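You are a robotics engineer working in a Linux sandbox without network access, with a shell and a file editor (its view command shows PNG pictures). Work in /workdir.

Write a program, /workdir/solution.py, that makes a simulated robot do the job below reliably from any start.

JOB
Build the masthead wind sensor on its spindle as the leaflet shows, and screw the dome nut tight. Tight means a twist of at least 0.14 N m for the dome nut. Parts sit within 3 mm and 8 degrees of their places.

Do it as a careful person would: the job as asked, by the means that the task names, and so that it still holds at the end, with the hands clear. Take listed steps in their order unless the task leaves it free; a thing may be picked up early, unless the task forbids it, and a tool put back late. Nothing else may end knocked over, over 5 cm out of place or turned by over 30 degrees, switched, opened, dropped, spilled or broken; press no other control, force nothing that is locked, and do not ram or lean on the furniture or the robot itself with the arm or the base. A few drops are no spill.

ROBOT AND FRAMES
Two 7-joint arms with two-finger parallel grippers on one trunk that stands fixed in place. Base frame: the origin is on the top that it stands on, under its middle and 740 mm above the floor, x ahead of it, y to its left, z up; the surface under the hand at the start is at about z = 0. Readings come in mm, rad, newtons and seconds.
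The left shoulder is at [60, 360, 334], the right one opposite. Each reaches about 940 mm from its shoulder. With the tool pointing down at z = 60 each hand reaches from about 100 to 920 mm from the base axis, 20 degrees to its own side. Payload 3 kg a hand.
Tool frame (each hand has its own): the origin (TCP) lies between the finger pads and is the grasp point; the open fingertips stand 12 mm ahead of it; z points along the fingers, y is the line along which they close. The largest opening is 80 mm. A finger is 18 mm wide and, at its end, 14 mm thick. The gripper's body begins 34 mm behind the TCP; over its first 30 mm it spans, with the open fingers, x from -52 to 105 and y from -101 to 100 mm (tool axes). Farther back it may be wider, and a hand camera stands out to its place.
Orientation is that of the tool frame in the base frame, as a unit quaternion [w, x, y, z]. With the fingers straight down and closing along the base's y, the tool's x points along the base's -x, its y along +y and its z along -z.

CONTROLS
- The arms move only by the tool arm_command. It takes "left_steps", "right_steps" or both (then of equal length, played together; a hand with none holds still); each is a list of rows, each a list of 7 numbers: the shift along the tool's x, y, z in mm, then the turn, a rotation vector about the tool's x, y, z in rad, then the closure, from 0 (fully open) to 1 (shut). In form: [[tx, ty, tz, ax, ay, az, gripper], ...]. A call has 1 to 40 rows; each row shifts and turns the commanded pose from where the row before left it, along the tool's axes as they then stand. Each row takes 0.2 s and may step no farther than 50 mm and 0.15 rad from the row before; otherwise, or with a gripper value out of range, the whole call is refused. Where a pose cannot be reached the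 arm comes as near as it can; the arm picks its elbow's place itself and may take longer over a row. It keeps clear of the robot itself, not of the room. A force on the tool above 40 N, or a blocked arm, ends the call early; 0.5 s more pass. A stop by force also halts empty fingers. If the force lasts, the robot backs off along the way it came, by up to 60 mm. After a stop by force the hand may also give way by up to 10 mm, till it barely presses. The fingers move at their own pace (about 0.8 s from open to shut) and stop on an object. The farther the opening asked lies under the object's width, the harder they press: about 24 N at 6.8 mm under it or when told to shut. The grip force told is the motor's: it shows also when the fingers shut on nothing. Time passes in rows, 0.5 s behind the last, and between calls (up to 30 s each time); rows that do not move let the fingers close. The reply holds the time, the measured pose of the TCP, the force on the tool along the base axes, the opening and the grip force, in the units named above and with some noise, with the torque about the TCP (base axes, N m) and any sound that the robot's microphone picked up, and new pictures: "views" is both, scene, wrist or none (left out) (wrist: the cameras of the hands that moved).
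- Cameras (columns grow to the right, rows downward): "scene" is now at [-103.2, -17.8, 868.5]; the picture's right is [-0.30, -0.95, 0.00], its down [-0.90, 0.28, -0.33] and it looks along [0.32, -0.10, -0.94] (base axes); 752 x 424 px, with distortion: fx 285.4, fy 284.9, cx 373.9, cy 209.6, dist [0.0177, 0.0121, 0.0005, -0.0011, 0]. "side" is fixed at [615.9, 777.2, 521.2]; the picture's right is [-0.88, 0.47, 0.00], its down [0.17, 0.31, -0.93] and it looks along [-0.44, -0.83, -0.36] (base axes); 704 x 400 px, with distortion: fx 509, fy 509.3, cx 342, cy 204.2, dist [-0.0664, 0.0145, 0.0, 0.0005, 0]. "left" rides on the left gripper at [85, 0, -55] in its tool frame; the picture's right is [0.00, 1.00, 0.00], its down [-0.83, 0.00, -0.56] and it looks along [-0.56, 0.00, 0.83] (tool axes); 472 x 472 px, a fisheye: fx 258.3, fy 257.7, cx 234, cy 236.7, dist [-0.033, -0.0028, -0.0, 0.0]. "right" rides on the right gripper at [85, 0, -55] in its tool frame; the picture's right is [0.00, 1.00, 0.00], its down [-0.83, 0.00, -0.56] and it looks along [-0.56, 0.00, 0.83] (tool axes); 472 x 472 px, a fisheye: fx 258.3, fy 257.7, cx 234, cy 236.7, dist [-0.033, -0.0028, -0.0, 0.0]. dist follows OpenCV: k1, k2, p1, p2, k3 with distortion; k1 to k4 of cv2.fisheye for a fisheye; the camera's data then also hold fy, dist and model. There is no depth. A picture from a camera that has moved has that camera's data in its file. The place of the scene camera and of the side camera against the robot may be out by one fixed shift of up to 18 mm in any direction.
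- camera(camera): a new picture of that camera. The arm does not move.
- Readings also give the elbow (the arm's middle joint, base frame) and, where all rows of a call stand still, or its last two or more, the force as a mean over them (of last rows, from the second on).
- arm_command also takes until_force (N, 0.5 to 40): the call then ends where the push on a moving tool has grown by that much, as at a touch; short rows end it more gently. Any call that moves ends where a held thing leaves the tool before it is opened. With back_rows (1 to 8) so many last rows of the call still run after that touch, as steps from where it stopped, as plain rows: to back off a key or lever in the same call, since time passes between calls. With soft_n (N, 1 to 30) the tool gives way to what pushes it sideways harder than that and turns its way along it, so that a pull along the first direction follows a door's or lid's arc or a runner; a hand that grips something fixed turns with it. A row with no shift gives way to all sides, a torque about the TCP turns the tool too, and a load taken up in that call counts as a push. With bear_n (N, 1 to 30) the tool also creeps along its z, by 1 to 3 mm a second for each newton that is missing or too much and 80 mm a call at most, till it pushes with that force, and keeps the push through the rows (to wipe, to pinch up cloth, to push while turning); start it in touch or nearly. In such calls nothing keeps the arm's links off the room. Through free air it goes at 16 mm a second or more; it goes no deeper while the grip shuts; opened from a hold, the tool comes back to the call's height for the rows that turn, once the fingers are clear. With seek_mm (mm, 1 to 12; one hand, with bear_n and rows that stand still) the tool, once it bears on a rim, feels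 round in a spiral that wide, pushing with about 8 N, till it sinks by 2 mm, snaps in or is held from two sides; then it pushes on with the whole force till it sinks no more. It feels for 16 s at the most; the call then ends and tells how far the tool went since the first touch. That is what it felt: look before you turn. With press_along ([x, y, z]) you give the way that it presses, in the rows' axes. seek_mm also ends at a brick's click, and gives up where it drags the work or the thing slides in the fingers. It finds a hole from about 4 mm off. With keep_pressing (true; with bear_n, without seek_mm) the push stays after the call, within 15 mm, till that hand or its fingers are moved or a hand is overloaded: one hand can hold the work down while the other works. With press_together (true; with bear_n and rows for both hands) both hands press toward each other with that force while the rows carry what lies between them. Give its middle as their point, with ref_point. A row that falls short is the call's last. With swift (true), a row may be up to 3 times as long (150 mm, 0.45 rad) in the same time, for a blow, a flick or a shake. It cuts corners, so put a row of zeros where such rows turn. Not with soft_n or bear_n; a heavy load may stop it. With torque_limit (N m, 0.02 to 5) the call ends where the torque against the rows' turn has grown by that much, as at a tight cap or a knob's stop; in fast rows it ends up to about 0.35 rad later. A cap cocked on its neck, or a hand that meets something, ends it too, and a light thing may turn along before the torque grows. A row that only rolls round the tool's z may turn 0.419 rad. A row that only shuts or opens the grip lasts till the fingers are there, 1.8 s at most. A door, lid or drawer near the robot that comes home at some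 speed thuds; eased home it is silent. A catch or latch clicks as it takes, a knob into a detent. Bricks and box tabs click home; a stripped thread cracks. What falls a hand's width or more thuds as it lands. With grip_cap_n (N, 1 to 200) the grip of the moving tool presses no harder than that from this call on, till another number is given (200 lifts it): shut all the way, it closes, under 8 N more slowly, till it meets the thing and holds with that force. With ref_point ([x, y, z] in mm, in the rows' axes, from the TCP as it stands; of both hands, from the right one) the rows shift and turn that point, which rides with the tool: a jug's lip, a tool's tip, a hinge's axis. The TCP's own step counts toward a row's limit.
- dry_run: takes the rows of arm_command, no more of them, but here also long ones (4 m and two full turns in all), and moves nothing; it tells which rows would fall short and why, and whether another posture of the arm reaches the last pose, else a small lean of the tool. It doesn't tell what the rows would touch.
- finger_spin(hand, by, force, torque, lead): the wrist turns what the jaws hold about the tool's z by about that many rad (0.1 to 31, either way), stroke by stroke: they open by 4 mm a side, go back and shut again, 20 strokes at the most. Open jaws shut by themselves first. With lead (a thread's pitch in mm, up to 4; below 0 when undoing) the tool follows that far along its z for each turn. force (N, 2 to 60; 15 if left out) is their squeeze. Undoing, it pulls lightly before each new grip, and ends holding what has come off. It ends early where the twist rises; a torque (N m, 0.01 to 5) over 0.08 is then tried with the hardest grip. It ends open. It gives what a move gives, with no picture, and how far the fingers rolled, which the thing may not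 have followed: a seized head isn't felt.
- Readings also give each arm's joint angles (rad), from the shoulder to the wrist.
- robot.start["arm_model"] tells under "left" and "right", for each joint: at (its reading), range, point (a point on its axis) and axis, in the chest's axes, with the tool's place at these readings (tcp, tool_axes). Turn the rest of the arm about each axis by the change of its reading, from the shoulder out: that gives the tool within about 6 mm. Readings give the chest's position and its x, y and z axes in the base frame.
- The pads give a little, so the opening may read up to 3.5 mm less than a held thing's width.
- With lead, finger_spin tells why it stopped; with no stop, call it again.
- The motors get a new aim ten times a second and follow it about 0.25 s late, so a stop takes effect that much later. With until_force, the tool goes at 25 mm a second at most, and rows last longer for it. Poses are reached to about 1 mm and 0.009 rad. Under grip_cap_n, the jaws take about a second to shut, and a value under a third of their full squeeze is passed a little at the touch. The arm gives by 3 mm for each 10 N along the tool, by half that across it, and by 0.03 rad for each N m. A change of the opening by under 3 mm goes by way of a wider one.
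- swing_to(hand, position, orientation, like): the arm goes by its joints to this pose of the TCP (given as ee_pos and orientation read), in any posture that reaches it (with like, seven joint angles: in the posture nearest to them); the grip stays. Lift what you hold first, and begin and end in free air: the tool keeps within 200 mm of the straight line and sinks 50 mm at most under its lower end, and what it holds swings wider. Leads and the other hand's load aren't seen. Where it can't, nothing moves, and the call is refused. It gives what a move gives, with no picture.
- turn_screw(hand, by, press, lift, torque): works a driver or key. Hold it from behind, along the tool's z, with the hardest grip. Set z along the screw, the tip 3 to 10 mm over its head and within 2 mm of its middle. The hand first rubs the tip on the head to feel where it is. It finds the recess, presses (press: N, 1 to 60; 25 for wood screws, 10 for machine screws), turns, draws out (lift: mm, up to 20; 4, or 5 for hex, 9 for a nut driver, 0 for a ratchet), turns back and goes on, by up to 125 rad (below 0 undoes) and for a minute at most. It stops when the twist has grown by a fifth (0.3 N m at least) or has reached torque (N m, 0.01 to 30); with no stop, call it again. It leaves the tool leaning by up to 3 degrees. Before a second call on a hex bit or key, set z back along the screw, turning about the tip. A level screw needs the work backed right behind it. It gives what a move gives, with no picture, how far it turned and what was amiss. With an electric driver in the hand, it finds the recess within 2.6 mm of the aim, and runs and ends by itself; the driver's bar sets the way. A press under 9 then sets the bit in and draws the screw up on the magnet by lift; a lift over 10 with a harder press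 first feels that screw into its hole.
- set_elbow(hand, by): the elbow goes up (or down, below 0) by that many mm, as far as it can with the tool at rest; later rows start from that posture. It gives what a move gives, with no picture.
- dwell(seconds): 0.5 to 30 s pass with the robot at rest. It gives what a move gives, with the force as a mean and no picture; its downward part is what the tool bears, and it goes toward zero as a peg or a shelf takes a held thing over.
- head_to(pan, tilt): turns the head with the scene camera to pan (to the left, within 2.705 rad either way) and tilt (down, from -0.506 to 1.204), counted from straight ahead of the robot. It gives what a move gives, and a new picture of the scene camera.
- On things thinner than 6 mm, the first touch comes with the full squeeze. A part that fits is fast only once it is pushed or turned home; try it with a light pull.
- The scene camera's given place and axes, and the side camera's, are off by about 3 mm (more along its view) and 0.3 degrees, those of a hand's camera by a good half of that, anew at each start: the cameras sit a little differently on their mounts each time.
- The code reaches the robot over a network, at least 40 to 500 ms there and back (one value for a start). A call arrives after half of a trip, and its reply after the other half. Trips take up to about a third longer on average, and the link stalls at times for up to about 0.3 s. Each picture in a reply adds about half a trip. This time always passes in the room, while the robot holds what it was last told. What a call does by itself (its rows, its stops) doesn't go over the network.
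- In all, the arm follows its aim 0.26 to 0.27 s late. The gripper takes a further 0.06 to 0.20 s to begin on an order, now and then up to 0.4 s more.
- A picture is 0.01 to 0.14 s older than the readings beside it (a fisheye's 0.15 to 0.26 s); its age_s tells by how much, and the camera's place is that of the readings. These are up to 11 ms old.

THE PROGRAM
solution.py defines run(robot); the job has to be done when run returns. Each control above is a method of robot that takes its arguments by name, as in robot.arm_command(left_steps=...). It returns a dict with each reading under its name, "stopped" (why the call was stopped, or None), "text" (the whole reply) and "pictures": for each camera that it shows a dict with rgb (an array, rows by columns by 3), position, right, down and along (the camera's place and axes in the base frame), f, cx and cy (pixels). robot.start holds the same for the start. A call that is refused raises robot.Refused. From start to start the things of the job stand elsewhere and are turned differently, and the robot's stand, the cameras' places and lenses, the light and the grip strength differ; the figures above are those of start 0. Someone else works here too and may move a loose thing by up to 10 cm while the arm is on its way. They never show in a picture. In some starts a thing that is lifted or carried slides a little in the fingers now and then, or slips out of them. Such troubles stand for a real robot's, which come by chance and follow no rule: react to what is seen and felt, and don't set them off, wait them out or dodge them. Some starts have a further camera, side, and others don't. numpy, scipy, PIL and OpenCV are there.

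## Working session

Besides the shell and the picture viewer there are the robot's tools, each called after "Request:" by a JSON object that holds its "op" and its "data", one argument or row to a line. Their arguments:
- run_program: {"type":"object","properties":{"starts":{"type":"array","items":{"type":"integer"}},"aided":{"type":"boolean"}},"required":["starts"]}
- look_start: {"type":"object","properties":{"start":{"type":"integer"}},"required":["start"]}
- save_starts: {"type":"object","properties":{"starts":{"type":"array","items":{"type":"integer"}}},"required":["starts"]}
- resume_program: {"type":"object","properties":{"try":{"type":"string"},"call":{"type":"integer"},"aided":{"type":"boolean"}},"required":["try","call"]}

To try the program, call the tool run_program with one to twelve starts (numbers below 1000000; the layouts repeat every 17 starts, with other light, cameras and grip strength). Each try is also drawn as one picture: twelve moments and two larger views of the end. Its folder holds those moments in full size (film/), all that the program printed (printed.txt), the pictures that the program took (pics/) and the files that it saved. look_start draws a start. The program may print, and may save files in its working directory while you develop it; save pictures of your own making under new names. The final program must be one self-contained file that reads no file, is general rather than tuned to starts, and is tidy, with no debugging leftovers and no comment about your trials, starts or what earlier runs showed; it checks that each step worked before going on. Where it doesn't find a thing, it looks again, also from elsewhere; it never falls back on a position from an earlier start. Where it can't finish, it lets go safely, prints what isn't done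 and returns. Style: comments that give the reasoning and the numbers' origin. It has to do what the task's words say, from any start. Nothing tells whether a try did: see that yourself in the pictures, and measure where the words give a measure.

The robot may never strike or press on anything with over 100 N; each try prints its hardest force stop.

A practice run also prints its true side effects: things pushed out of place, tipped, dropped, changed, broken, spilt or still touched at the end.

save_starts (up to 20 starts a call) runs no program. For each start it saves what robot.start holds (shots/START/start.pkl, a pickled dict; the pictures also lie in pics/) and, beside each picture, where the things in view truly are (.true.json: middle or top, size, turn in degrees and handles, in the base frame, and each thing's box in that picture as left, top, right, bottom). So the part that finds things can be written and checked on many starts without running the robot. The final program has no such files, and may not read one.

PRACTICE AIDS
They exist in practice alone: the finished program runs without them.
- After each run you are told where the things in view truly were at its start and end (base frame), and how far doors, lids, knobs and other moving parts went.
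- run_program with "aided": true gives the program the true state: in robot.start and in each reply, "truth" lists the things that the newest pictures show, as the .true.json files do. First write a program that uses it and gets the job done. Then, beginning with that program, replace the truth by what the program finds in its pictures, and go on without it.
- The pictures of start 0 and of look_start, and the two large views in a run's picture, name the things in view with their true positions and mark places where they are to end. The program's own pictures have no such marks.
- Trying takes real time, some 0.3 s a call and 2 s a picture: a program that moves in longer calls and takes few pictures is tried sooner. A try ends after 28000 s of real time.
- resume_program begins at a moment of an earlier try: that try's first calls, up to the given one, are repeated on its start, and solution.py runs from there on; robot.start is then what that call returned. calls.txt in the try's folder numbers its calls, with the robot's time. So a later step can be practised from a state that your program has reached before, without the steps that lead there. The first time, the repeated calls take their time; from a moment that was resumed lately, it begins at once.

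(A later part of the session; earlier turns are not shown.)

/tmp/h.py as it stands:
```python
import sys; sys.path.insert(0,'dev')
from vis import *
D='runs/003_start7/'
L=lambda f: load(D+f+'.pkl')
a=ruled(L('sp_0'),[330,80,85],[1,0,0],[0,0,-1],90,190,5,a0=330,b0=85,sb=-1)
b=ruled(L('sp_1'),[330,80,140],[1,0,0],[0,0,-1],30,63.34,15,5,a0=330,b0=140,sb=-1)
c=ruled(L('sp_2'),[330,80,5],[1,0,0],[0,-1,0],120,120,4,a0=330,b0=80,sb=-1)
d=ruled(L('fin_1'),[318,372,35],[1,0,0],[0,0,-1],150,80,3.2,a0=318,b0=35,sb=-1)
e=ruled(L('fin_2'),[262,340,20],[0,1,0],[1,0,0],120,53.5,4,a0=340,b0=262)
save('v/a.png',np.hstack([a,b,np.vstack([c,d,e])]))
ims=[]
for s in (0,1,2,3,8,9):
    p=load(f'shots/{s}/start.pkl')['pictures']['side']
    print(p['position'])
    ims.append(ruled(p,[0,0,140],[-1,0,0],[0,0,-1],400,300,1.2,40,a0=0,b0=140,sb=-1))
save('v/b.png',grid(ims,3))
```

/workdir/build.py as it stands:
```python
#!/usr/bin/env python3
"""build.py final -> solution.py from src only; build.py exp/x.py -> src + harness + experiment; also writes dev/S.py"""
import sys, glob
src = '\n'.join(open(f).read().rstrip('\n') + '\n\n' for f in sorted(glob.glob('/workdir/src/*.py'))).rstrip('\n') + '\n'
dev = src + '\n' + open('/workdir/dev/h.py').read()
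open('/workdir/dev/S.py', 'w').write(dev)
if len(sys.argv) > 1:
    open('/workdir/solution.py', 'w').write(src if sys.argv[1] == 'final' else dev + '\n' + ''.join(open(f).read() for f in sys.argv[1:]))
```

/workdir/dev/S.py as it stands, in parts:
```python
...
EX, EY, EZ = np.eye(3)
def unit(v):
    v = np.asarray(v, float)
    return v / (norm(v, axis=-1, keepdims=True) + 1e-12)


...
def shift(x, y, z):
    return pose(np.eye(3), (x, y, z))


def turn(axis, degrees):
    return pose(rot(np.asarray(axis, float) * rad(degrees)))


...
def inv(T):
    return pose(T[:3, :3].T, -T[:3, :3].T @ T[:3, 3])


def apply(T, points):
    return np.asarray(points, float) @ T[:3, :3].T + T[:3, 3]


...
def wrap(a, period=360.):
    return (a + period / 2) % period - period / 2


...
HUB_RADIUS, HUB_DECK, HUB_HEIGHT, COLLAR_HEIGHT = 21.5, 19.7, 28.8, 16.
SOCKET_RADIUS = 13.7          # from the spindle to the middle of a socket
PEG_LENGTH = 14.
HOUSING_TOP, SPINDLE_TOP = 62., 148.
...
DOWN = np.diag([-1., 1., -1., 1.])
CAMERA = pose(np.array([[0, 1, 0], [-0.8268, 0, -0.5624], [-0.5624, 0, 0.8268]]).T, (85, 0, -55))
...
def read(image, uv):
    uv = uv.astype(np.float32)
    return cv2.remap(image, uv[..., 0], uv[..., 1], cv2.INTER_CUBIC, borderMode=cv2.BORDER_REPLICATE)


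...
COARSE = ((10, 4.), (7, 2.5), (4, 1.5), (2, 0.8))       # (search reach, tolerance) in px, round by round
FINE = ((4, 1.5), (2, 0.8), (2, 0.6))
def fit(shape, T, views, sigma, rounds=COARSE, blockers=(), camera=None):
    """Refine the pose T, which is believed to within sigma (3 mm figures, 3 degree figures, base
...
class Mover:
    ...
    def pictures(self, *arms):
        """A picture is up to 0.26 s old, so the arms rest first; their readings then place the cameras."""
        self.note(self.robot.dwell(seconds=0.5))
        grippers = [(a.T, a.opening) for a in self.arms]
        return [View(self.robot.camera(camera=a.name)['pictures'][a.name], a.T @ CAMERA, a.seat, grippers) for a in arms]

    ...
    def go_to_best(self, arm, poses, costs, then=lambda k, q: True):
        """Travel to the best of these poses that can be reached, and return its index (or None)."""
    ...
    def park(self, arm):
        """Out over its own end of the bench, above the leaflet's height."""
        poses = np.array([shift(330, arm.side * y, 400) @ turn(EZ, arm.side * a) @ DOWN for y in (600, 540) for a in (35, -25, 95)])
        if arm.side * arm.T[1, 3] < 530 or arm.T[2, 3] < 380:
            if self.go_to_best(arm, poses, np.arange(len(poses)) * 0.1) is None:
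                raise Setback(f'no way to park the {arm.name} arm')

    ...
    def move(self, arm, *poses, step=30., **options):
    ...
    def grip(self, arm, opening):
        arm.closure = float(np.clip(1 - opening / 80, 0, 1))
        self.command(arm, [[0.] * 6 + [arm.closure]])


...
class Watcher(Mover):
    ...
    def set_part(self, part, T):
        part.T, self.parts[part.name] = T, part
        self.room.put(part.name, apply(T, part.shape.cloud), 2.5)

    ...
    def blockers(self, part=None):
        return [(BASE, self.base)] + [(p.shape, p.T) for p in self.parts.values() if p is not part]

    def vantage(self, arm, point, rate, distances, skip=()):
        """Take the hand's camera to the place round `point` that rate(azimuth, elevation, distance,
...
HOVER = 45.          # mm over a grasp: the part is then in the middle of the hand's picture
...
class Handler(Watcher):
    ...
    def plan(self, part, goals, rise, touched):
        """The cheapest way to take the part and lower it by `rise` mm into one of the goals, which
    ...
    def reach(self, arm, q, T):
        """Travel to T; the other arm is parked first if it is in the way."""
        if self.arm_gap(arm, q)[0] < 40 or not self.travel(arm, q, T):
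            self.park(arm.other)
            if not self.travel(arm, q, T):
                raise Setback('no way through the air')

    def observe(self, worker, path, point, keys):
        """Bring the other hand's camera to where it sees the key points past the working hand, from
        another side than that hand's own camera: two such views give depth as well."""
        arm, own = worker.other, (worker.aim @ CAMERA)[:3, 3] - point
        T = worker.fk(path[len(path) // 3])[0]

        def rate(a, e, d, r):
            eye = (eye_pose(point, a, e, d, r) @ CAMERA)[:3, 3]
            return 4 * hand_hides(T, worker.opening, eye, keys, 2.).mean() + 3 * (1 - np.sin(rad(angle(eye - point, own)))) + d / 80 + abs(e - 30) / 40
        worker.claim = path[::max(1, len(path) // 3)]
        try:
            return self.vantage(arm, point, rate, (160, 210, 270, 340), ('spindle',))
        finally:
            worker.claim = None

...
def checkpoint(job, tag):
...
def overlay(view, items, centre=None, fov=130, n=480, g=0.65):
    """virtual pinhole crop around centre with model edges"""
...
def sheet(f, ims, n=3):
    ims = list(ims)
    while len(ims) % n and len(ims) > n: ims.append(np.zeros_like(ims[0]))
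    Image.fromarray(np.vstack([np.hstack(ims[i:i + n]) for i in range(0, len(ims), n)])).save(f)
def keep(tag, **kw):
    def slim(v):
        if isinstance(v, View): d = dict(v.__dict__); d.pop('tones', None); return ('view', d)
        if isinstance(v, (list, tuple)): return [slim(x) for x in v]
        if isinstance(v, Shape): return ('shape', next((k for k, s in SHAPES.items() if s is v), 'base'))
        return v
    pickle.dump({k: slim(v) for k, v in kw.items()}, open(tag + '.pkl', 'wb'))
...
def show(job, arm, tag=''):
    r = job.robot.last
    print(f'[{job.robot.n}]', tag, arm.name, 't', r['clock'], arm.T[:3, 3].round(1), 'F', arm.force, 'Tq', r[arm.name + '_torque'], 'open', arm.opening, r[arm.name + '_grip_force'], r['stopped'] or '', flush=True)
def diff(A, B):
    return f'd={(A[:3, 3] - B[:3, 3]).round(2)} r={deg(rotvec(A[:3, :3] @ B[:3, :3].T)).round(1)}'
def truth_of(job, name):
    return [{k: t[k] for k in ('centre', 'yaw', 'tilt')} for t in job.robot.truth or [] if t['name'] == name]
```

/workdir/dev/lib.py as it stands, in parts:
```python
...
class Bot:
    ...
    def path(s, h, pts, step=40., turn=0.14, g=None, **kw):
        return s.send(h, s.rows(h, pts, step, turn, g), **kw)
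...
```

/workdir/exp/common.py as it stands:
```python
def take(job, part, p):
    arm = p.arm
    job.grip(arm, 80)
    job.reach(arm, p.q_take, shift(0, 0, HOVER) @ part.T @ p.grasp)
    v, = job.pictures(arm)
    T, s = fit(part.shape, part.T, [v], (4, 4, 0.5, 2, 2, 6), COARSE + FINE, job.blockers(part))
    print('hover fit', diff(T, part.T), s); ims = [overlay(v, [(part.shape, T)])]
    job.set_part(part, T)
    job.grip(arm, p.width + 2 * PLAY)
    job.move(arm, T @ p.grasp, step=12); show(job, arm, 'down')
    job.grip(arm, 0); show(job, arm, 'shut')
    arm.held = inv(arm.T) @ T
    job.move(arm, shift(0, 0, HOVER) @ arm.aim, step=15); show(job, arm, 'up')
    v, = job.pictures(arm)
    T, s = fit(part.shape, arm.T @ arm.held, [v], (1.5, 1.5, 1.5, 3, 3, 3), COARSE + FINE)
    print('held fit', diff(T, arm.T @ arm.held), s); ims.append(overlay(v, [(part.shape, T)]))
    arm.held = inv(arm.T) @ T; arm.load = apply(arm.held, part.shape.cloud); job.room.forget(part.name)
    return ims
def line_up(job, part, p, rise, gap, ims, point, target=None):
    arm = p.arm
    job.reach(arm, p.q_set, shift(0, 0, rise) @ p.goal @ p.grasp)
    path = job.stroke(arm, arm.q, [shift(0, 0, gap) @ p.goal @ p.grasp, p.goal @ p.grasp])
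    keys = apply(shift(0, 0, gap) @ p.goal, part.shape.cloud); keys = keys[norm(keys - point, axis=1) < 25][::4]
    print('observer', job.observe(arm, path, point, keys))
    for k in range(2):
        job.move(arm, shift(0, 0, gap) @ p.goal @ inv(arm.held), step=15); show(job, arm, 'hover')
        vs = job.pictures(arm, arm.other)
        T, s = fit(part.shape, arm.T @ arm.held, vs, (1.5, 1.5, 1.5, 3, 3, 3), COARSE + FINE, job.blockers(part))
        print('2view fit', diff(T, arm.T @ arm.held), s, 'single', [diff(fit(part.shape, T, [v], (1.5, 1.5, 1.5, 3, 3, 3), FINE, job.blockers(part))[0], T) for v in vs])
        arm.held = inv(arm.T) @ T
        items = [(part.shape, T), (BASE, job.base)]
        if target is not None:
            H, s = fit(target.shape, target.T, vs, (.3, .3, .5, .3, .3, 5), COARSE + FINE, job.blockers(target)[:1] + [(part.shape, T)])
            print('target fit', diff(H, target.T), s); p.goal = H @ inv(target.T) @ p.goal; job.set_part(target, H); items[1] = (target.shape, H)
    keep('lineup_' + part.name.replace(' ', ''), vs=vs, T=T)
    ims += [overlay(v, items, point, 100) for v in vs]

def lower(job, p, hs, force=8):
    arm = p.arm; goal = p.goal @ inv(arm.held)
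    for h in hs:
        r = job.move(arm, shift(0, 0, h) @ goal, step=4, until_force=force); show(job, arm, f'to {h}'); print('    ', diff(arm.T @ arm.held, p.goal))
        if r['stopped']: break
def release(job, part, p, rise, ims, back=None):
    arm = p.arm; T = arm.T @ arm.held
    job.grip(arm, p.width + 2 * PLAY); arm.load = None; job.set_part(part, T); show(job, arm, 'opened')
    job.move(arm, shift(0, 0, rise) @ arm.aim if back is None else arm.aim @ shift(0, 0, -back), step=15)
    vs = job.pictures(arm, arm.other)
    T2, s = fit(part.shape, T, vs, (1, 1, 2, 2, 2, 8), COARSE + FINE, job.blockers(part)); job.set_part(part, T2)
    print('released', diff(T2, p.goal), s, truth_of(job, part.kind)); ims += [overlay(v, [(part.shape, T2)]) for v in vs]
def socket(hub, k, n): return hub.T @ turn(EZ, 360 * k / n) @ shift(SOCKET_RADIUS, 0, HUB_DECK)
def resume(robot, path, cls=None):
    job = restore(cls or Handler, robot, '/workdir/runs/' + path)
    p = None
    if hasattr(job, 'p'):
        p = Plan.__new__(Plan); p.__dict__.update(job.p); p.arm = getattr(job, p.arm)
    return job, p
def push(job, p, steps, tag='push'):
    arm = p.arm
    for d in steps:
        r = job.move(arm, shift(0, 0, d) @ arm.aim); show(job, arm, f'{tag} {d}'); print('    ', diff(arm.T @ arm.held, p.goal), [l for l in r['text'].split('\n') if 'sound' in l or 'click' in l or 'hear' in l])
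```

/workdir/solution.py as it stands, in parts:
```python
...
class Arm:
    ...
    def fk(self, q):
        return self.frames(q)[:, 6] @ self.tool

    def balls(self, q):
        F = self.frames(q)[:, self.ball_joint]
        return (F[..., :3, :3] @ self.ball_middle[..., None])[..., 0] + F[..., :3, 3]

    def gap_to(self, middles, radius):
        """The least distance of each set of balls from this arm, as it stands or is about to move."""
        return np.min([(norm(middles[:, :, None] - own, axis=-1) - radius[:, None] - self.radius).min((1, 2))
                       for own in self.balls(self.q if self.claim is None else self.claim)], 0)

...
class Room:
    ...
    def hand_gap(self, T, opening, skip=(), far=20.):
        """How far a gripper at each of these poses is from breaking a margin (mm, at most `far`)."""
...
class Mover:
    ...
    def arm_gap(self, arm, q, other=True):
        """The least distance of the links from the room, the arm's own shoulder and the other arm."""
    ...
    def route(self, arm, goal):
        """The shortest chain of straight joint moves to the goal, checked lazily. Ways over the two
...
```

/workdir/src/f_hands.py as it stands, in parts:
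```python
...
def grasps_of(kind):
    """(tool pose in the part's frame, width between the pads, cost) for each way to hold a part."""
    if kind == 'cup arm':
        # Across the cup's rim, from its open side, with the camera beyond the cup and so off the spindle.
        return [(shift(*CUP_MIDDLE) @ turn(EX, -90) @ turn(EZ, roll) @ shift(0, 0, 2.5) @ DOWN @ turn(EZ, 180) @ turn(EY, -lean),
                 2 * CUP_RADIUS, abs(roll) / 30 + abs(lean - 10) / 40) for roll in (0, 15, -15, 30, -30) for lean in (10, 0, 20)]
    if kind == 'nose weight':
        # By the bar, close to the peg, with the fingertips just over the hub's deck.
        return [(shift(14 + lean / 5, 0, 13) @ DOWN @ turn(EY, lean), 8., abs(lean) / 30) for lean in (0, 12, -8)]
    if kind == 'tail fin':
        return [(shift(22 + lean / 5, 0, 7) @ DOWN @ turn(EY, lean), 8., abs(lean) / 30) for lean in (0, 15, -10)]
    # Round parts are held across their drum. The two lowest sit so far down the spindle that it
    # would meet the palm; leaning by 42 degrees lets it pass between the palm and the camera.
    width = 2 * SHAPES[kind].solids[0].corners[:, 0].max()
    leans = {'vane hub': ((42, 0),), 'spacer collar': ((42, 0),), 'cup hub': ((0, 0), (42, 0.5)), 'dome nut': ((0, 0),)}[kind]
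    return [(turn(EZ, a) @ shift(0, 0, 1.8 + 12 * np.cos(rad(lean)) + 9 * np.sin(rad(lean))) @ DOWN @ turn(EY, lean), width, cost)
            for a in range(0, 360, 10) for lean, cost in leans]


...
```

View /workdir/runs/009_start3/film.png

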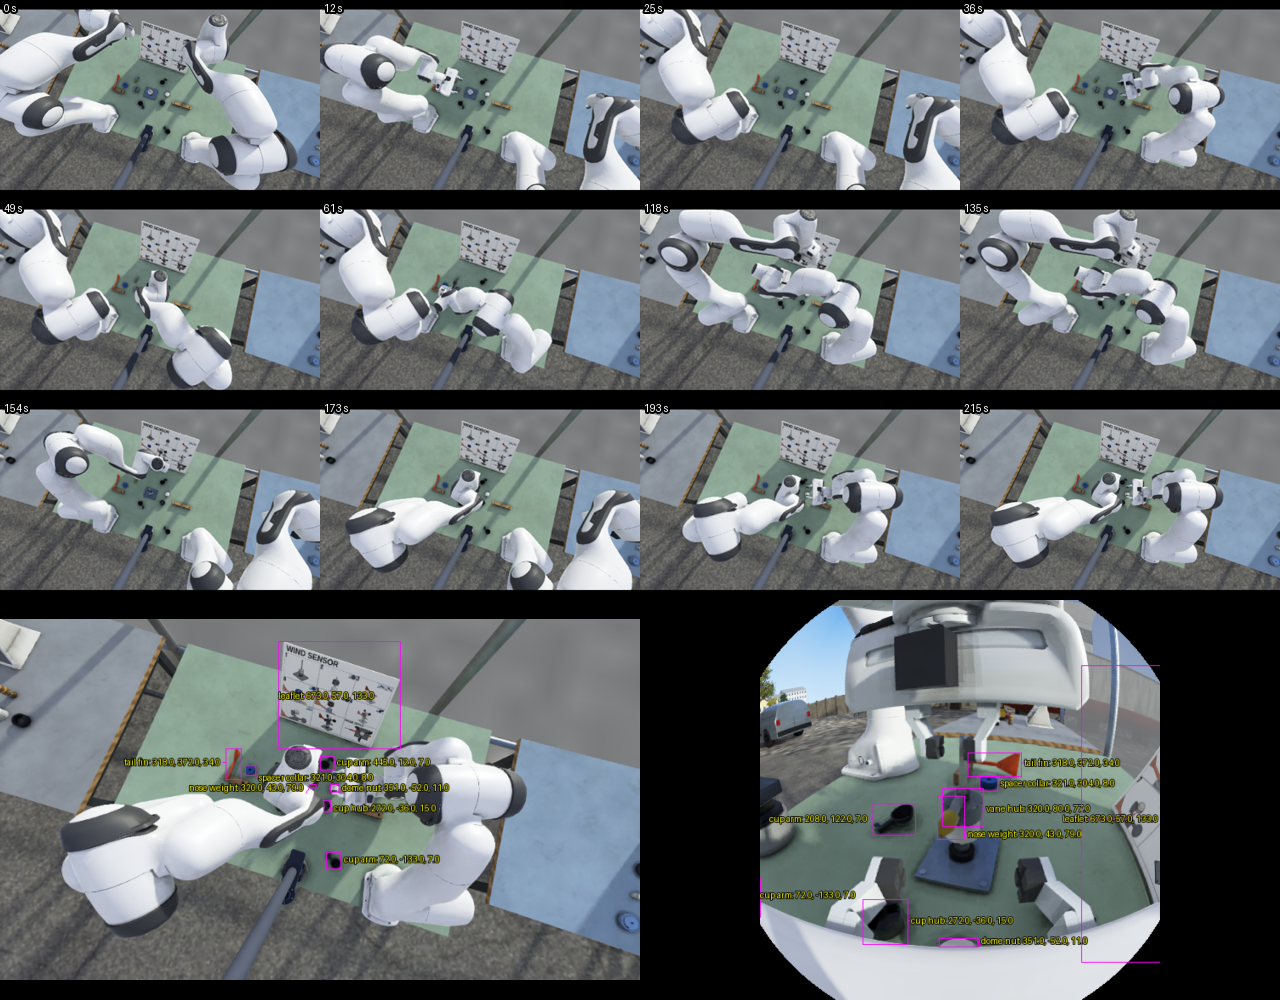

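```bash
cd /workdir && cat >> exp/common.py <<'E'
def peek(job, arm, point, az, el, d=(130, 160, 200), skip=('spindle',), roll=None):
    ok = job.vantage(arm, point, lambda a, e, dd, r: (abs(wrap(a - az)) + 2 * abs(e - el) + dd / 3) / 20, d, skip)
    return job.pictures(arm)[0]
E
cat > exp/x4.py <<'E'
def run(robot):
    job, p = resume(robot, '009_start3/ck_nose.pkl'); hub = job.parts['vane hub']; part = job.parts['nose weight']; L, R = job.arms
    job.park(L); P = part.T[:3, 3]; ims = []
    vs = [peek(job, R, P, 180, 15), peek(job, R, P, 0, 15)]
    T, s = fit(part.shape, part.T, vs, (1, 1, 2, 3, 3, 8), COARSE + FINE, job.blockers(part)); print('nose', diff(T, p.goal), s); job.set_part(part, T)
    ims += [overlay(v, [(part.shape, T), (hub.shape, hub.T)], P, 80) for v in vs] + [overlay(vs[0], [], P, 50)]
    keep('before', vs=vs)
    job.grip(R, 0)
    cands = np.array([p.goal @ shift(9.5, 0, 7.2) @ turn(EZ, a) @ shift(-1.3, 0, 14.9) @ DOWN @ turn(EY, 42) for a in (90, -90)])
    k = job.go_to_best(R, shift(0, 0, 30) @ cands, np.zeros(2)); print(k)
    job.move(R, shift(0, 0, 6) @ cands[k]); job.move(R, shift(0, 0, -6) @ cands[k], step=2, until_force=2); show(job, R, 'touch')
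    for i in range(9):
        r = job.move(R, shift(0, 0, -1) @ R.aim); show(job, R, 'press'); print('      ', (R.T @ inv(cands[k]))[2, 3].round(2), (R.T[2, 3] - cands[k][2, 3]).round(2), [l for l in r['text'].split('\n') if ':' not in l or 'sound' in l])
    job.move(R, shift(0, 0, 30) @ cands[k]); job.grip(R, 80)
    vs = [peek(job, R, P, 180, 15), peek(job, R, P, 0, 15)]
    T, s = fit(part.shape, part.T, vs, (1, 1, 2, 3, 3, 8), COARSE + FINE, job.blockers(part)); print('nose', diff(T, p.goal), s, truth_of(job, 'nose weight')); job.set_part(part, T)
    ims += [overlay(v, [(part.shape, T), (hub.shape, hub.T)], P, 80) for v in vs] + [overlay(vs[0], [], P, 50)]
    sheet('a.png', ims); keep('after', vs=vs)
    checkpoint(job, 'nose')
E
./build.py exp/common.py exp/x4.py
```

```text
(no output)
```

Request:
{"op": "resume_program", "data": {
  "try": "009_start3",
  "call": 132,
  "aided": true
}}

```text
start 3: the program ran to its end; ended at 276 s after 41 calls; force stops 1, the hardest at 43 N; side effects: none; picture: runs/010_start3/film.png
truly, at the start (base frame, mm): vane hub middle [312.0, 202.0, 15.0], turned 174.0 degrees; spacer collar middle [321.0, 304.0, 8.0], turned 101.0 degrees; cup hub middle [272.0, -36.0, 15.0], turned -82.0 degrees; tail fin middle [318.0, 372.0, 34.0], turned 0.0 degrees; nose weight middle [393.0, 231.0, 7.0], turned 167.0 degrees; cup arm middle [208.0, 122.0, 7.0], turned 59.0 degrees; cup arm middle [72.0, -133.0, 7.0], turned -114.0 degrees; cup arm middle [445.0, 12.0, 7.0], turned 161.0 degrees; dome nut middle [351.0, -52.0, 11.0], turned -75.0 degrees; leaflet middle [673.0, 57.0, 133.0], turned -93.0 degrees
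truly, at the end (base frame, mm): vane hub middle [320.0, 80.0, 77.0], turned 89.0 degrees; spacer collar middle [321.0, 304.0, 8.0], turned 101.0 degrees; cup hub middle [272.0, -36.0, 15.0], turned -82.0 degrees; tail fin middle [318.0, 372.0, 34.0], turned 0.0 degrees; nose weight middle [319.0, 42.0, 79.0], turned -91.0 degrees; cup arm middle [208.0, 122.0, 7.0], turned 59.0 degrees; cup arm middle [72.0, -133.0, 7.0], turned -114.0 degrees; cup arm middle [445.0, 12.0, 7.0], turned 161.0 degrees; dome nut middle [351.0, -52.0, 11.0], turned -75.0 degrees; leaflet middle [673.0, 57.0, 133.0], turned -93.0 degrees
nose d=[-0.79  1.    1.65] r=[ 6.1 -1.   0.8] 0.6519116633064076
0
   [152] arm_command stopped: stopped in row 2 (right hand): the force on the tool changed by as much as was asked; the commanded pose now lies on the row's line, as far along as the tool got
[152] touch right t 248.8 [318.3  56.1 109.9] F [ 1.3 -0.7 -0.7] Tq [-0.04, 0.01, 0.01] open 0.0 16.0 stopped in row 2 (right hand): the force on the tool changed by as much as was asked; the commanded pose now lies on the row's line, as far along as the tool got
[153] press right t 249.6 [318.8  56.9 109.5] F [ 1.2 -2.3  1.2] Tq [0.09, 0.01, -0.06] open 0.0 15.3 
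       5.13 5.26 []
[154] press right t 250.4 [318.9  56.9 109.3] F [ 3.3 -2.8  2.2] Tq [0.1, 0.07, -0.01] open 0.0 15.7 
       4.93 5.06 []
[155] press right t 251.3 [319.1  56.8 108.1] F [ 1.6 -2.3  1.6] Tq [0.13, 0.05, -0.08] open 0.0 16.2 
       3.65 3.86 []
[156] press right t 252.3 [318.9  56.7 106.7] F [ 0.9 -3.3  1.4] Tq [0.06, 0.04, -0.02] open 0.0 16.5 
       2.36 2.46 []
[157] press right t 253.2 [318.9  56.7 106.5] F [ 3.  -2.3  2.5] Tq [0.1, 0.0, -0.07] open 0.0 15.8 
       2.05 2.26 []
[158] press right t 254.0 [319.3  56.7 105.9] F [ 2.3 -1.2  4.2] Tq [0.08, 0.02, -0.04] open 0.0 15.9 
       1.41 1.66 []
[159] press right t 254.8 [319.8  57.5 105.7] F [ 1.2 -1.2  6.6] Tq [0.16, 0.05, -0.03] open 0.0 15.9 
       1.06 1.46 []
[160] press right t 255.7 [320.1  57.8 105.3] F [ 0.5 -1.8  9.8] Tq [0.27, 0.04, -0.04] open 0.0 15.3 
       0.55 1.06 []
[161] press right t 256.5 [320.   57.7 105.3] F [3.  1.  9.7] Tq [0.15, 0.02, -0.01] open 0.0 16.3 
       0.55 1.06 []
   [163] arm_command stopped: stopped in row 1 (right hand): the force on the tool passed its limit at 43 N (the readings are from after the stop); the commanded pose is now the measured one
nose d=[-0.31  1.22  1.23] r=[ 5.4 -0.1  0.4] 0.6856735740697105 [{'centre': [319.0, 42.0, 79.0], 'yaw': -91.0, 'tilt': 4}]
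== checkpoint nose at call 173 clock 275.7
```

```bash
cd /workdir; cat runs/010*/printed.txt | cut -c1-150 | head -8; head -3 runs/009*/calls.txt;  tail -2 runs/009*/calls.txt
```

```text
nose d=[-0.79  1.    1.65] r=[ 6.1 -1.   0.8] 0.6519116633064076
0
   [152] arm_command stopped: stopped in row 2 (right hand): the force on the tool changed by as much as was asked; the commanded pose now lies on the
[152] touch right t 248.8 [318.3  56.1 109.9] F [ 1.3 -0.7 -0.7] Tq [-0.04, 0.01, 0.01] open 0.0 16.0 stopped in row 2 (right hand): the force on the 
[153] press right t 249.6 [318.8  56.9 109.5] F [ 1.2 -2.3  1.2] Tq [0.09, 0.01, -0.06] open 0.0 15.3 
       5.13 5.26 []
[154] press right t 250.4 [318.9  56.9 109.3] F [ 3.3 -2.8  2.2] Tq [0.1, 0.07, -0.01] open 0.0 15.7 
       4.93 5.06 []
1 2.3 s swing_to
2 5.0 s swing_to
3 6.1 s dwell
131 214.2 s camera
132 214.4 s camera
```

View /workdir/runs/010_start3/a.png

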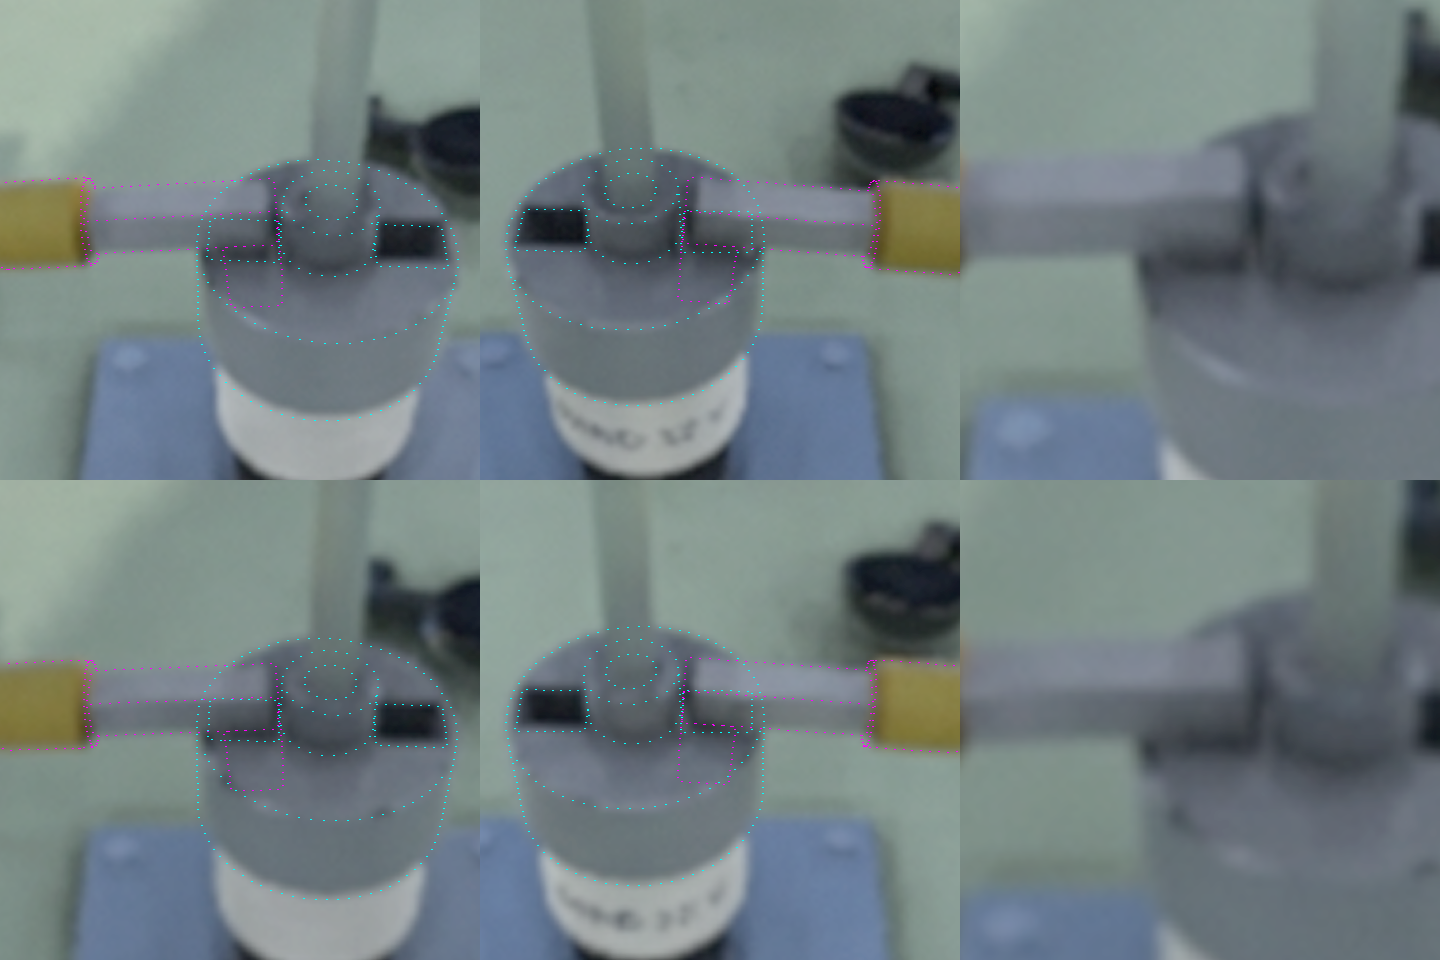

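```bash
cd /workdir
python - <<'E'
s=open('/workdir/exp/common.py').read()
s=s.replace("shift(SOCKET_RADIUS, 0, HUB_DECK)","shift(SOCKET_RADIUS, 0, HUB_DECK + 1.3)")
s=s.replace("""    job.grip(arm, 80)
    job.reach(arm, p.q_take, shift(0, 0, HOVER) @ part.T @ p.grasp)
""","""    job.reach(arm, p.q_take, shift(0, 0, HOVER) @ part.T @ p.grasp)
    job.grip(arm, 80)
""")
s=s.replace("""    for k in range(2):
        job.move(arm, shift(0, 0, gap) @""","""    for h in (rise, gap):
        job.move(arm, shift(0, 0, h) @""")
s=s.replace("""    print('observer', job.observe(arm, path, point, keys))""","""    t0 = time.process_time(); print('observer', job.observe(arm, path, point, keys, p.goal[:3, 0] if target else None), time.process_time() - t0)""")
open('/workdir/exp/common.py','w').write(s)
s=open('/workdir/src/f_hands.py').read()
s=s.replace("def observe(self, worker, path, point, keys):","def observe(self, worker, path, point, keys, bar=None):")
s=s.replace("+ d / 80 + abs(e - 30) / 40","+ d / 80 + abs(e - 25) / 40 + (0 if bar is None else 2 * abs(unit(eye - point) @ bar))")
open('/workdir/src/f_hands.py','w').write(s)
E
cat > exp/x5.py <<'E'
def run(robot):
    job, p = resume(robot, '010_start3/ck_nose.pkl'); hub = job.parts['vane hub']; L, R = job.arms
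    part = job.parts['tail fin']; gap = PEG_LENGTH + 4; rise = 80; t0 = time.process_time()
    p = job.plan(part, [(max((socket(hub, k, 2) for k in (0, 1)), key=lambda T: T[1, 0]), 0)], rise, ('vane hub',)); print('plan', time.process_time() - t0)
    ims = take(job, part, p); arm = p.arm
    line_up(job, part, p, rise, gap, ims, apply(p.goal, (0, 0, 4)), hub)
    lower(job, p, (10, 4, 2, 1, 0, -1, -2), 4)
    release(job, part, p, 75, ims); sheet('fin.png', ims); checkpoint(job, 'fin')
    for name, z, touched in (('spacer collar', HOUSING_TOP + HUB_HEIGHT, ('vane hub', 'nose weight', 'tail fin')), ('cup hub', HOUSING_TOP + HUB_HEIGHT + COLLAR_HEIGHT, ('spacer collar',))):
        part = job.parts[name]; seat = job.base @ shift(0, 0, z); gap = SPINDLE_TOP - z + 4; rise = gap + 30; t0 = time.process_time()
        p = job.plan(part, [(seat @ turn(EZ, a), 0) for a in (60, 180, -60)], rise, touched); print('plan', name, time.process_time() - t0)
        ims = take(job, part, p); arm = p.arm
        line_up(job, part, p, rise, gap, ims, apply(job.base, (0, 0, SPINDLE_TOP + 5)))
        lower(job, p, (gap - 10, 3, -3), 5)
        release(job, part, p, 50, ims); sheet(name[-3:] + '.png', ims); checkpoint(job, name[-3:])
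E
./build.py exp/common.py exp/x5.py
```

```text
(no output)
```

Request:
{"op": "resume_program", "data": {
  "try": "010_start3",
  "call": 173,
  "aided": true
}}

```text
start 3: the program crashed; ended at 276 s after 0 calls; force stops 2, the hardest at 45 N; side effects: none; picture: runs/011_start3/film.png
truly, at the start (base frame, mm): vane hub middle [312.0, 202.0, 15.0], turned 174.0 degrees; spacer collar middle [321.0, 304.0, 8.0], turned 101.0 degrees; cup hub middle [272.0, -36.0, 15.0], turned -82.0 degrees; tail fin middle [318.0, 372.0, 34.0], turned 0.0 degrees; nose weight middle [393.0, 231.0, 7.0], turned 167.0 degrees; cup arm middle [208.0, 122.0, 7.0], turned 59.0 degrees; cup arm middle [72.0, -133.0, 7.0], turned -114.0 degrees; cup arm middle [445.0, 12.0, 7.0], turned 161.0 degrees; dome nut middle [351.0, -52.0, 11.0], turned -75.0 degrees; leaflet middle [673.0, 57.0, 133.0], turned -93.0 degrees
truly, at the end (base frame, mm): vane hub middle [320.0, 80.0, 77.0], turned 89.0 degrees; spacer collar middle [321.0, 304.0, 8.0], turned 101.0 degrees; cup hub middle [272.0, -36.0, 15.0], turned -82.0 degrees; tail fin middle [318.0, 372.0, 34.0], turned 0.0 degrees; nose weight middle [319.0, 42.0, 79.0], turned -91.0 degrees; cup arm middle [208.0, 122.0, 7.0], turned 59.0 degrees; cup arm middle [72.0, -133.0, 7.0], turned -114.0 degrees; cup arm middle [445.0, 12.0, 7.0], turned 161.0 degrees; dome nut middle [351.0, -52.0, 11.0], turned -75.0 degrees; leaflet middle [673.0, 57.0, 133.0], turned -93.0 degrees
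plan 0.022345978000000155
Traceback (most recent call last):
  File "solution.py", line 1049, in run
    ims = take(job, part, p); arm = p.arm
  File "solution.py", line 983, in take
    arm = p.arm
          ^^^^^
AttributeError: 'NoneType' object has no attribute 'arm'
```

```bash
cd /workdir; cat runs/011*/printed.txt | cut -c1-140 | grep -v 'arm_command stopped' | head -48
```

```text
plan 0.022345978000000155
Traceback (most recent call last):
  File "solution.py", line 1049, in run
    ims = take(job, part, p); arm = p.arm
  File "solution.py", line 983, in take
    arm = p.arm
          ^^^^^
AttributeError: 'NoneType' object has no attribute 'arm'
```

```bash
cd /workdir && sed -i 's/shift(22 + lean \/ 5, 0, 7)/shift(25 + lean \/ 5, 0, 7)/' src/f_hands.py && ./build.py exp/common.py exp/x5.py && cat > /tmp/t.py <<'E'
import sys; sys.path.insert(0,'/workdir/dev')
exec(open('/workdir/solution.py').read())
job,p=resume(None,'010_start3/ck_nose.pkl'); hub=job.parts['vane hub']
def tryplan(part,goals,rise,touched):
    t0=time.time(); p=job.plan(part,goals,rise,touched); print(part.name,p and (p.arm.name,(p.goal@p.grasp)[:3].round(2)),time.time()-t0)
    if p: job.set_part(part,p.goal)
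    return p
part=job.parts['tail fin']
for G,w,c in grasps_of('tail fin'): print([job.room.hand_gap(shift(0,0,h)@part.T@G,22,(part.name,),8.) for h in (0,20,45)])
tryplan(part,[(max((socket(hub, k, 2) for k in (0, 1)), key=lambda T: T[1, 0]), 0)],80,('vane hub',))
for name, z, touched in (('spacer collar', HOUSING_TOP + HUB_HEIGHT, ('vane hub', 'nose weight', 'tail fin')), ('cup hub', HOUSING_TOP + HUB_HEIGHT + COLLAR_HEIGHT, ('spacer collar',))):
    part = job.parts[name]; seat = job.base @ shift(0, 0, z); gap = SPINDLE_TOP - z + 4; rise = gap + 30
    tryplan(part, [(seat @ turn(EZ, a), 0) for a in (60, 180, -60)], rise, touched)
hub=job.parts['cup hub']
for k in (1,2,3):
    part=job.parts[f'cup arm {k}']; T=part.T
    goals=[(job.base@shift(0,0,hub.T[2,3])@turn(EZ,a)@shift(SOCKET_RADIUS,0,HUB_DECK+1.3),0) for a in (180,)]
    for G,w,c in grasps_of('cup arm')[:3]: print([job.room.hand_gap(shift(0,0,h)@part.T@G,52,(part.name,),8.) for h in (0,20,45)],job.room.hand_gap(goals[0][0]@G,52,(part.name,'cup hub'),8.))
    tryplan(part,goals,60,('cup hub',)); job.set_part(part,T)
E
python /tmp/t.py
```

```text
[array([1.26]), array([8.]), array([8.])]
[array([1.46]), array([8.]), array([8.])]
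[array([0.73]), array([8.]), array([8.])]
tail fin ('right', array([[ -0.02,  -1.  ,   0.01, 320.89],
       [ -1.  ,   0.02,  -0.02, 118.75],
       [  0.02,  -0.01,  -1.  ,  89.32]])) 0.355837345123291
spacer collar ('left', array([[ -0.7 ,   0.34,  -0.63, 319.94],
       [  0.25,   0.94,   0.23,  80.17],
       [  0.67,   0.  ,  -0.74, 107.54]])) 0.8958616256713867
cup hub ('right', array([[ -0.87,  -0.5 ,   0.  , 319.94],
       [ -0.5 ,   0.87,   0.  ,  80.17],
       [  0.  ,   0.  ,  -1.  , 120.6 ]])) 2.877131462097168
[array([-6.88]), array([-6.62]), array([-7.28])] [8.]
[array([-5.9]), array([-3.88]), array([-4.65])] [8.]
[array([-7.27]), array([-7.04]), array([-7.81])] [8.]
cup arm 1 ('right', array([[ -0.97,   0.26,  -0.  , 263.64],
       [ -0.  ,   0.  ,   1.  ,  73.54],
       [  0.26,   0.97,  -0.  , 131.8 ]])) 0.39658641815185547
[array([8.]), array([8.]), array([8.])] [8.]
[array([8.]), array([8.]), array([8.])] [8.]
[array([6.12]), array([8.]), array([8.])] [8.]
cup arm 2 ('left', array([[ -1.  ,  -0.  ,  -0.  , 263.64],
       [ -0.  ,   0.  ,   1.  ,  73.54],
       [ -0.  ,   1.  ,  -0.  , 131.8 ]])) 0.49631714820861816
[array([1.06]), array([3.08]), array([2.52])] [8.]
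[array([8.]), array([8.]), array([8.])] [8.]
[array([-7.06]), array([-6.38]), array([-5.39])] [8.]
cup arm 3 ('left', array([[ -1.  ,  -0.  ,  -0.  , 263.64],
       [ -0.  ,   0.  ,   1.  ,  73.54],
       [ -0.  ,   1.  ,  -0.  , 131.8 ]])) 0.5563533306121826
```

```bash
cd /workdir && cat >> exp/x5.py <<'E'
    hub = part; part = job.parts['cup arm 2']; gap = PEG_LENGTH + 4; rise = 60
    p = job.plan(part, [(min((socket(hub, k, 3) for k in (0, 1, 2)), key=lambda T: T[0, 0]), 0)], rise, ('cup hub',))
    ims = take(job, part, p); arm = p.arm
    line_up(job, part, p, rise, gap, ims, apply(p.goal, (0, 0, 4)), hub)
    job.p = dict(p.__dict__, arm=arm.name); checkpoint(job, 'cup_hover')
    lower(job, p, (10, 4, 2, 1, 0, -1, -2), 4)
    push(job, p, [-1] * 5 + [1] * 7 + [-1] * 2)
    release(job, part, p, 75, ims, 40); sheet('cup.png', ims); checkpoint(job, 'cup')
E
./build.py exp/common.py exp/x5.py
```

```text
(no output)
```

Request:
{"op": "resume_program", "data": {
  "try": "010_start3",
  "call": 173,
  "aided": true
}}

```text
start 3: the program crashed; ended at 280 s after 2 calls; force stops 0; side effects: none; picture: runs/012_start3/film.png
truly, at the start (base frame, mm): vane hub middle [312.0, 202.0, 15.0], turned 174.0 degrees; spacer collar middle [321.0, 304.0, 8.0], turned 101.0 degrees; cup hub middle [272.0, -36.0, 15.0], turned -82.0 degrees; tail fin middle [318.0, 372.0, 34.0], turned 0.0 degrees; nose weight middle [393.0, 231.0, 7.0], turned 167.0 degrees; cup arm middle [208.0, 122.0, 7.0], turned 59.0 degrees; cup arm middle [72.0, -133.0, 7.0], turned -114.0 degrees; cup arm middle [445.0, 12.0, 7.0], turned 161.0 degrees; dome nut middle [351.0, -52.0, 11.0], turned -75.0 degrees; leaflet middle [673.0, 57.0, 133.0], turned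 -93.0 degrees
truly, at the end (base frame, mm): vane hub middle [320.0, 80.0, 77.0], turned 89.0 degrees; spacer collar middle [321.0, 304.0, 8.0], turned 101.0 degrees; cup hub middle [272.0, -36.0, 15.0], turned -82.0 degrees; tail fin middle [318.0, 372.0, 34.0], turned 0.0 degrees; nose weight middle [319.0, 42.0, 79.0], turned -91.0 degrees; cup arm middle [208.0, 122.0, 7.0], turned 59.0 degrees; cup arm middle [72.0, -133.0, 7.0], turned -114.0 degrees; cup arm middle [445.0, 12.0, 7.0], turned 161.0 degrees; dome nut middle [351.0, -52.0, 11.0], turned -75.0 degrees; leaflet middle [673.0, 57.0, 133.0], turned -93.0 degrees
plan 0.3333428099999999
Traceback (most recent call last):
  File "solution.py", line 664, in swing
    reply = self.robot.swing_to(hand=arm.name, position=T[:3, 3].tolist(), orientation=[w, x, y, z], like=q.tolist())
  File "solution.py", line 892, in g
    r = f(**kw)
Refused: it found no way there; nothing moved

During handling of the above exception, another exception occurred:

Traceback (most recent call last):
  File "solution.py", line 1049, in run
    ims = take(job, part, p); arm = p.arm
  File "solution.py", line 984, in take
    job.reach(arm, p.q_take, shift(0, 0, HOVER) @ part.T @ p.grasp)
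    ~~~~~~~~~^^^^^^^^^^^^^^^^^^^^^^^^^^^^^^^^^^^^^^^^^^^^^^^^^^^^^^
  File "solution.py", line 863, in reach
    if not self.travel(arm, q, T):
           ~~~~~~~~~~~^^^^^^^^^^^
  File "solution.py", line 681, in travel
    self.swing(arm, q, T)
    ~~~~~~~~~~^^^^^^^^^^^
  File "solution.py", line 666, in swing
    raise Setback(f'a swing was refused: {why}')
<run_path>.Setback: a swing was refused: it found no way there; nothing moved
```

```bash
cd /workdir; cat runs/012*/printed.txt | cut -c1-125 | grep -v 'arm_command stopped' | grep -v '\] \(down\|up\|hover\|opened\)' | head -64
```

```text
plan 0.3333428099999999
Traceback (most recent call last):
  File "solution.py", line 664, in swing
    reply = self.robot.swing_to(hand=arm.name, position=T[:3, 3].tolist(), orientation=[w, x, y, z], like=q.tolist())
  File "solution.py", line 892, in g
    r = f(**kw)
Refused: it found no way there; nothing moved

During handling of the above exception, another exception occurred:

Traceback (most recent call last):
  File "solution.py", line 1049, in run
    ims = take(job, part, p); arm = p.arm
  File "solution.py", line 984, in take
    job.reach(arm, p.q_take, shift(0, 0, HOVER) @ part.T @ p.grasp)
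    ~~~~~~~~~^^^^^^^^^^^^^^^^^^^^^^^^^^^^^^^^^^^^^^^^^^^^^^^^^^^^^^
  File "solution.py", line 863, in reach
    if not self.travel(arm, q, T):
           ~~~~~~~~~~~^^^^^^^^^^^
  File "solution.py", line 681, in travel
    self.swing(arm, q, T)
    ~~~~~~~~~~^^^^^^^^^^^
  File "solution.py", line 666, in swing
    raise Setback(f'a swing was refused: {why}')
<run_path>.Setback: a swing was refused: it found no way there; nothing moved
```

```bash
cd /workdir && tail -3 runs/012_start3/calls.txt; cat > /tmp/t.py <<'E'
import sys; sys.path.insert(0,'/workdir/dev')
exec(open('/workdir/solution.py').read())
job,p=resume(None,'010_start3/ck_nose.pkl'); hub=job.parts['vane hub']; part=job.parts['tail fin']
p=job.plan(part,[(max((socket(hub, k, 2) for k in (0, 1)), key=lambda T: T[1, 0]), 0)],80,('vane hub',))
a=p.arm; print(a.name,a.q,p.q_take,job.arm_gap(a,p.q_take), a.other.T[:3,3], a.other.q); print(a.lo,a.hi)
path=job.route(a,p.q_take)
stops = [s for a_, b in zip(path, path[1:]) for s in np.linspace(a_, b, int(np.abs(b - a_).max() / 1.2) + 2)[1:]]
for s in [a.q]+stops: print(s,a.fk(s)[0,:3,3],a.fk(s)[0,:3,2],a.other.gap_to(a.balls(s),a.radius))
E
python /tmp/t.py
```

```text
172 275.7 s dwell
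173 276.1 s camera
174 279.7 s swing_to
right [-0.41 -0.49  1.62  2.5   0.56  0.63  0.77] [ 1.21  1.03  0.09  1.12 -0.04  1.01  1.28] [-48.84] [329.8 599.9 399.8] [-1.41 -0.74  0.54  2.47  0.36  1.36 -0.46]
[-2.86 -1.73 -2.86  0.1  -2.86 -0.58 -3.65] [2.86 1.73 2.86 3.04 2.86 3.12 2.08]
[-0.41 -0.49  1.62  2.5   0.56  0.63  0.77] [271.16  65.37 184.06] [ 0.18 -0.   -0.98] [78.54]
[0.53 0.57 0.44 1.79 0.16 0.78 1.22] [427.35 195.72 170.32] [-0.24  0.24 -0.94] [162.65]
[ 1.21  1.03  0.09  1.12 -0.04  1.01  1.28] [284.63 372.    77.84] [-0.04  0.   -1.  ] [-33.84]
```

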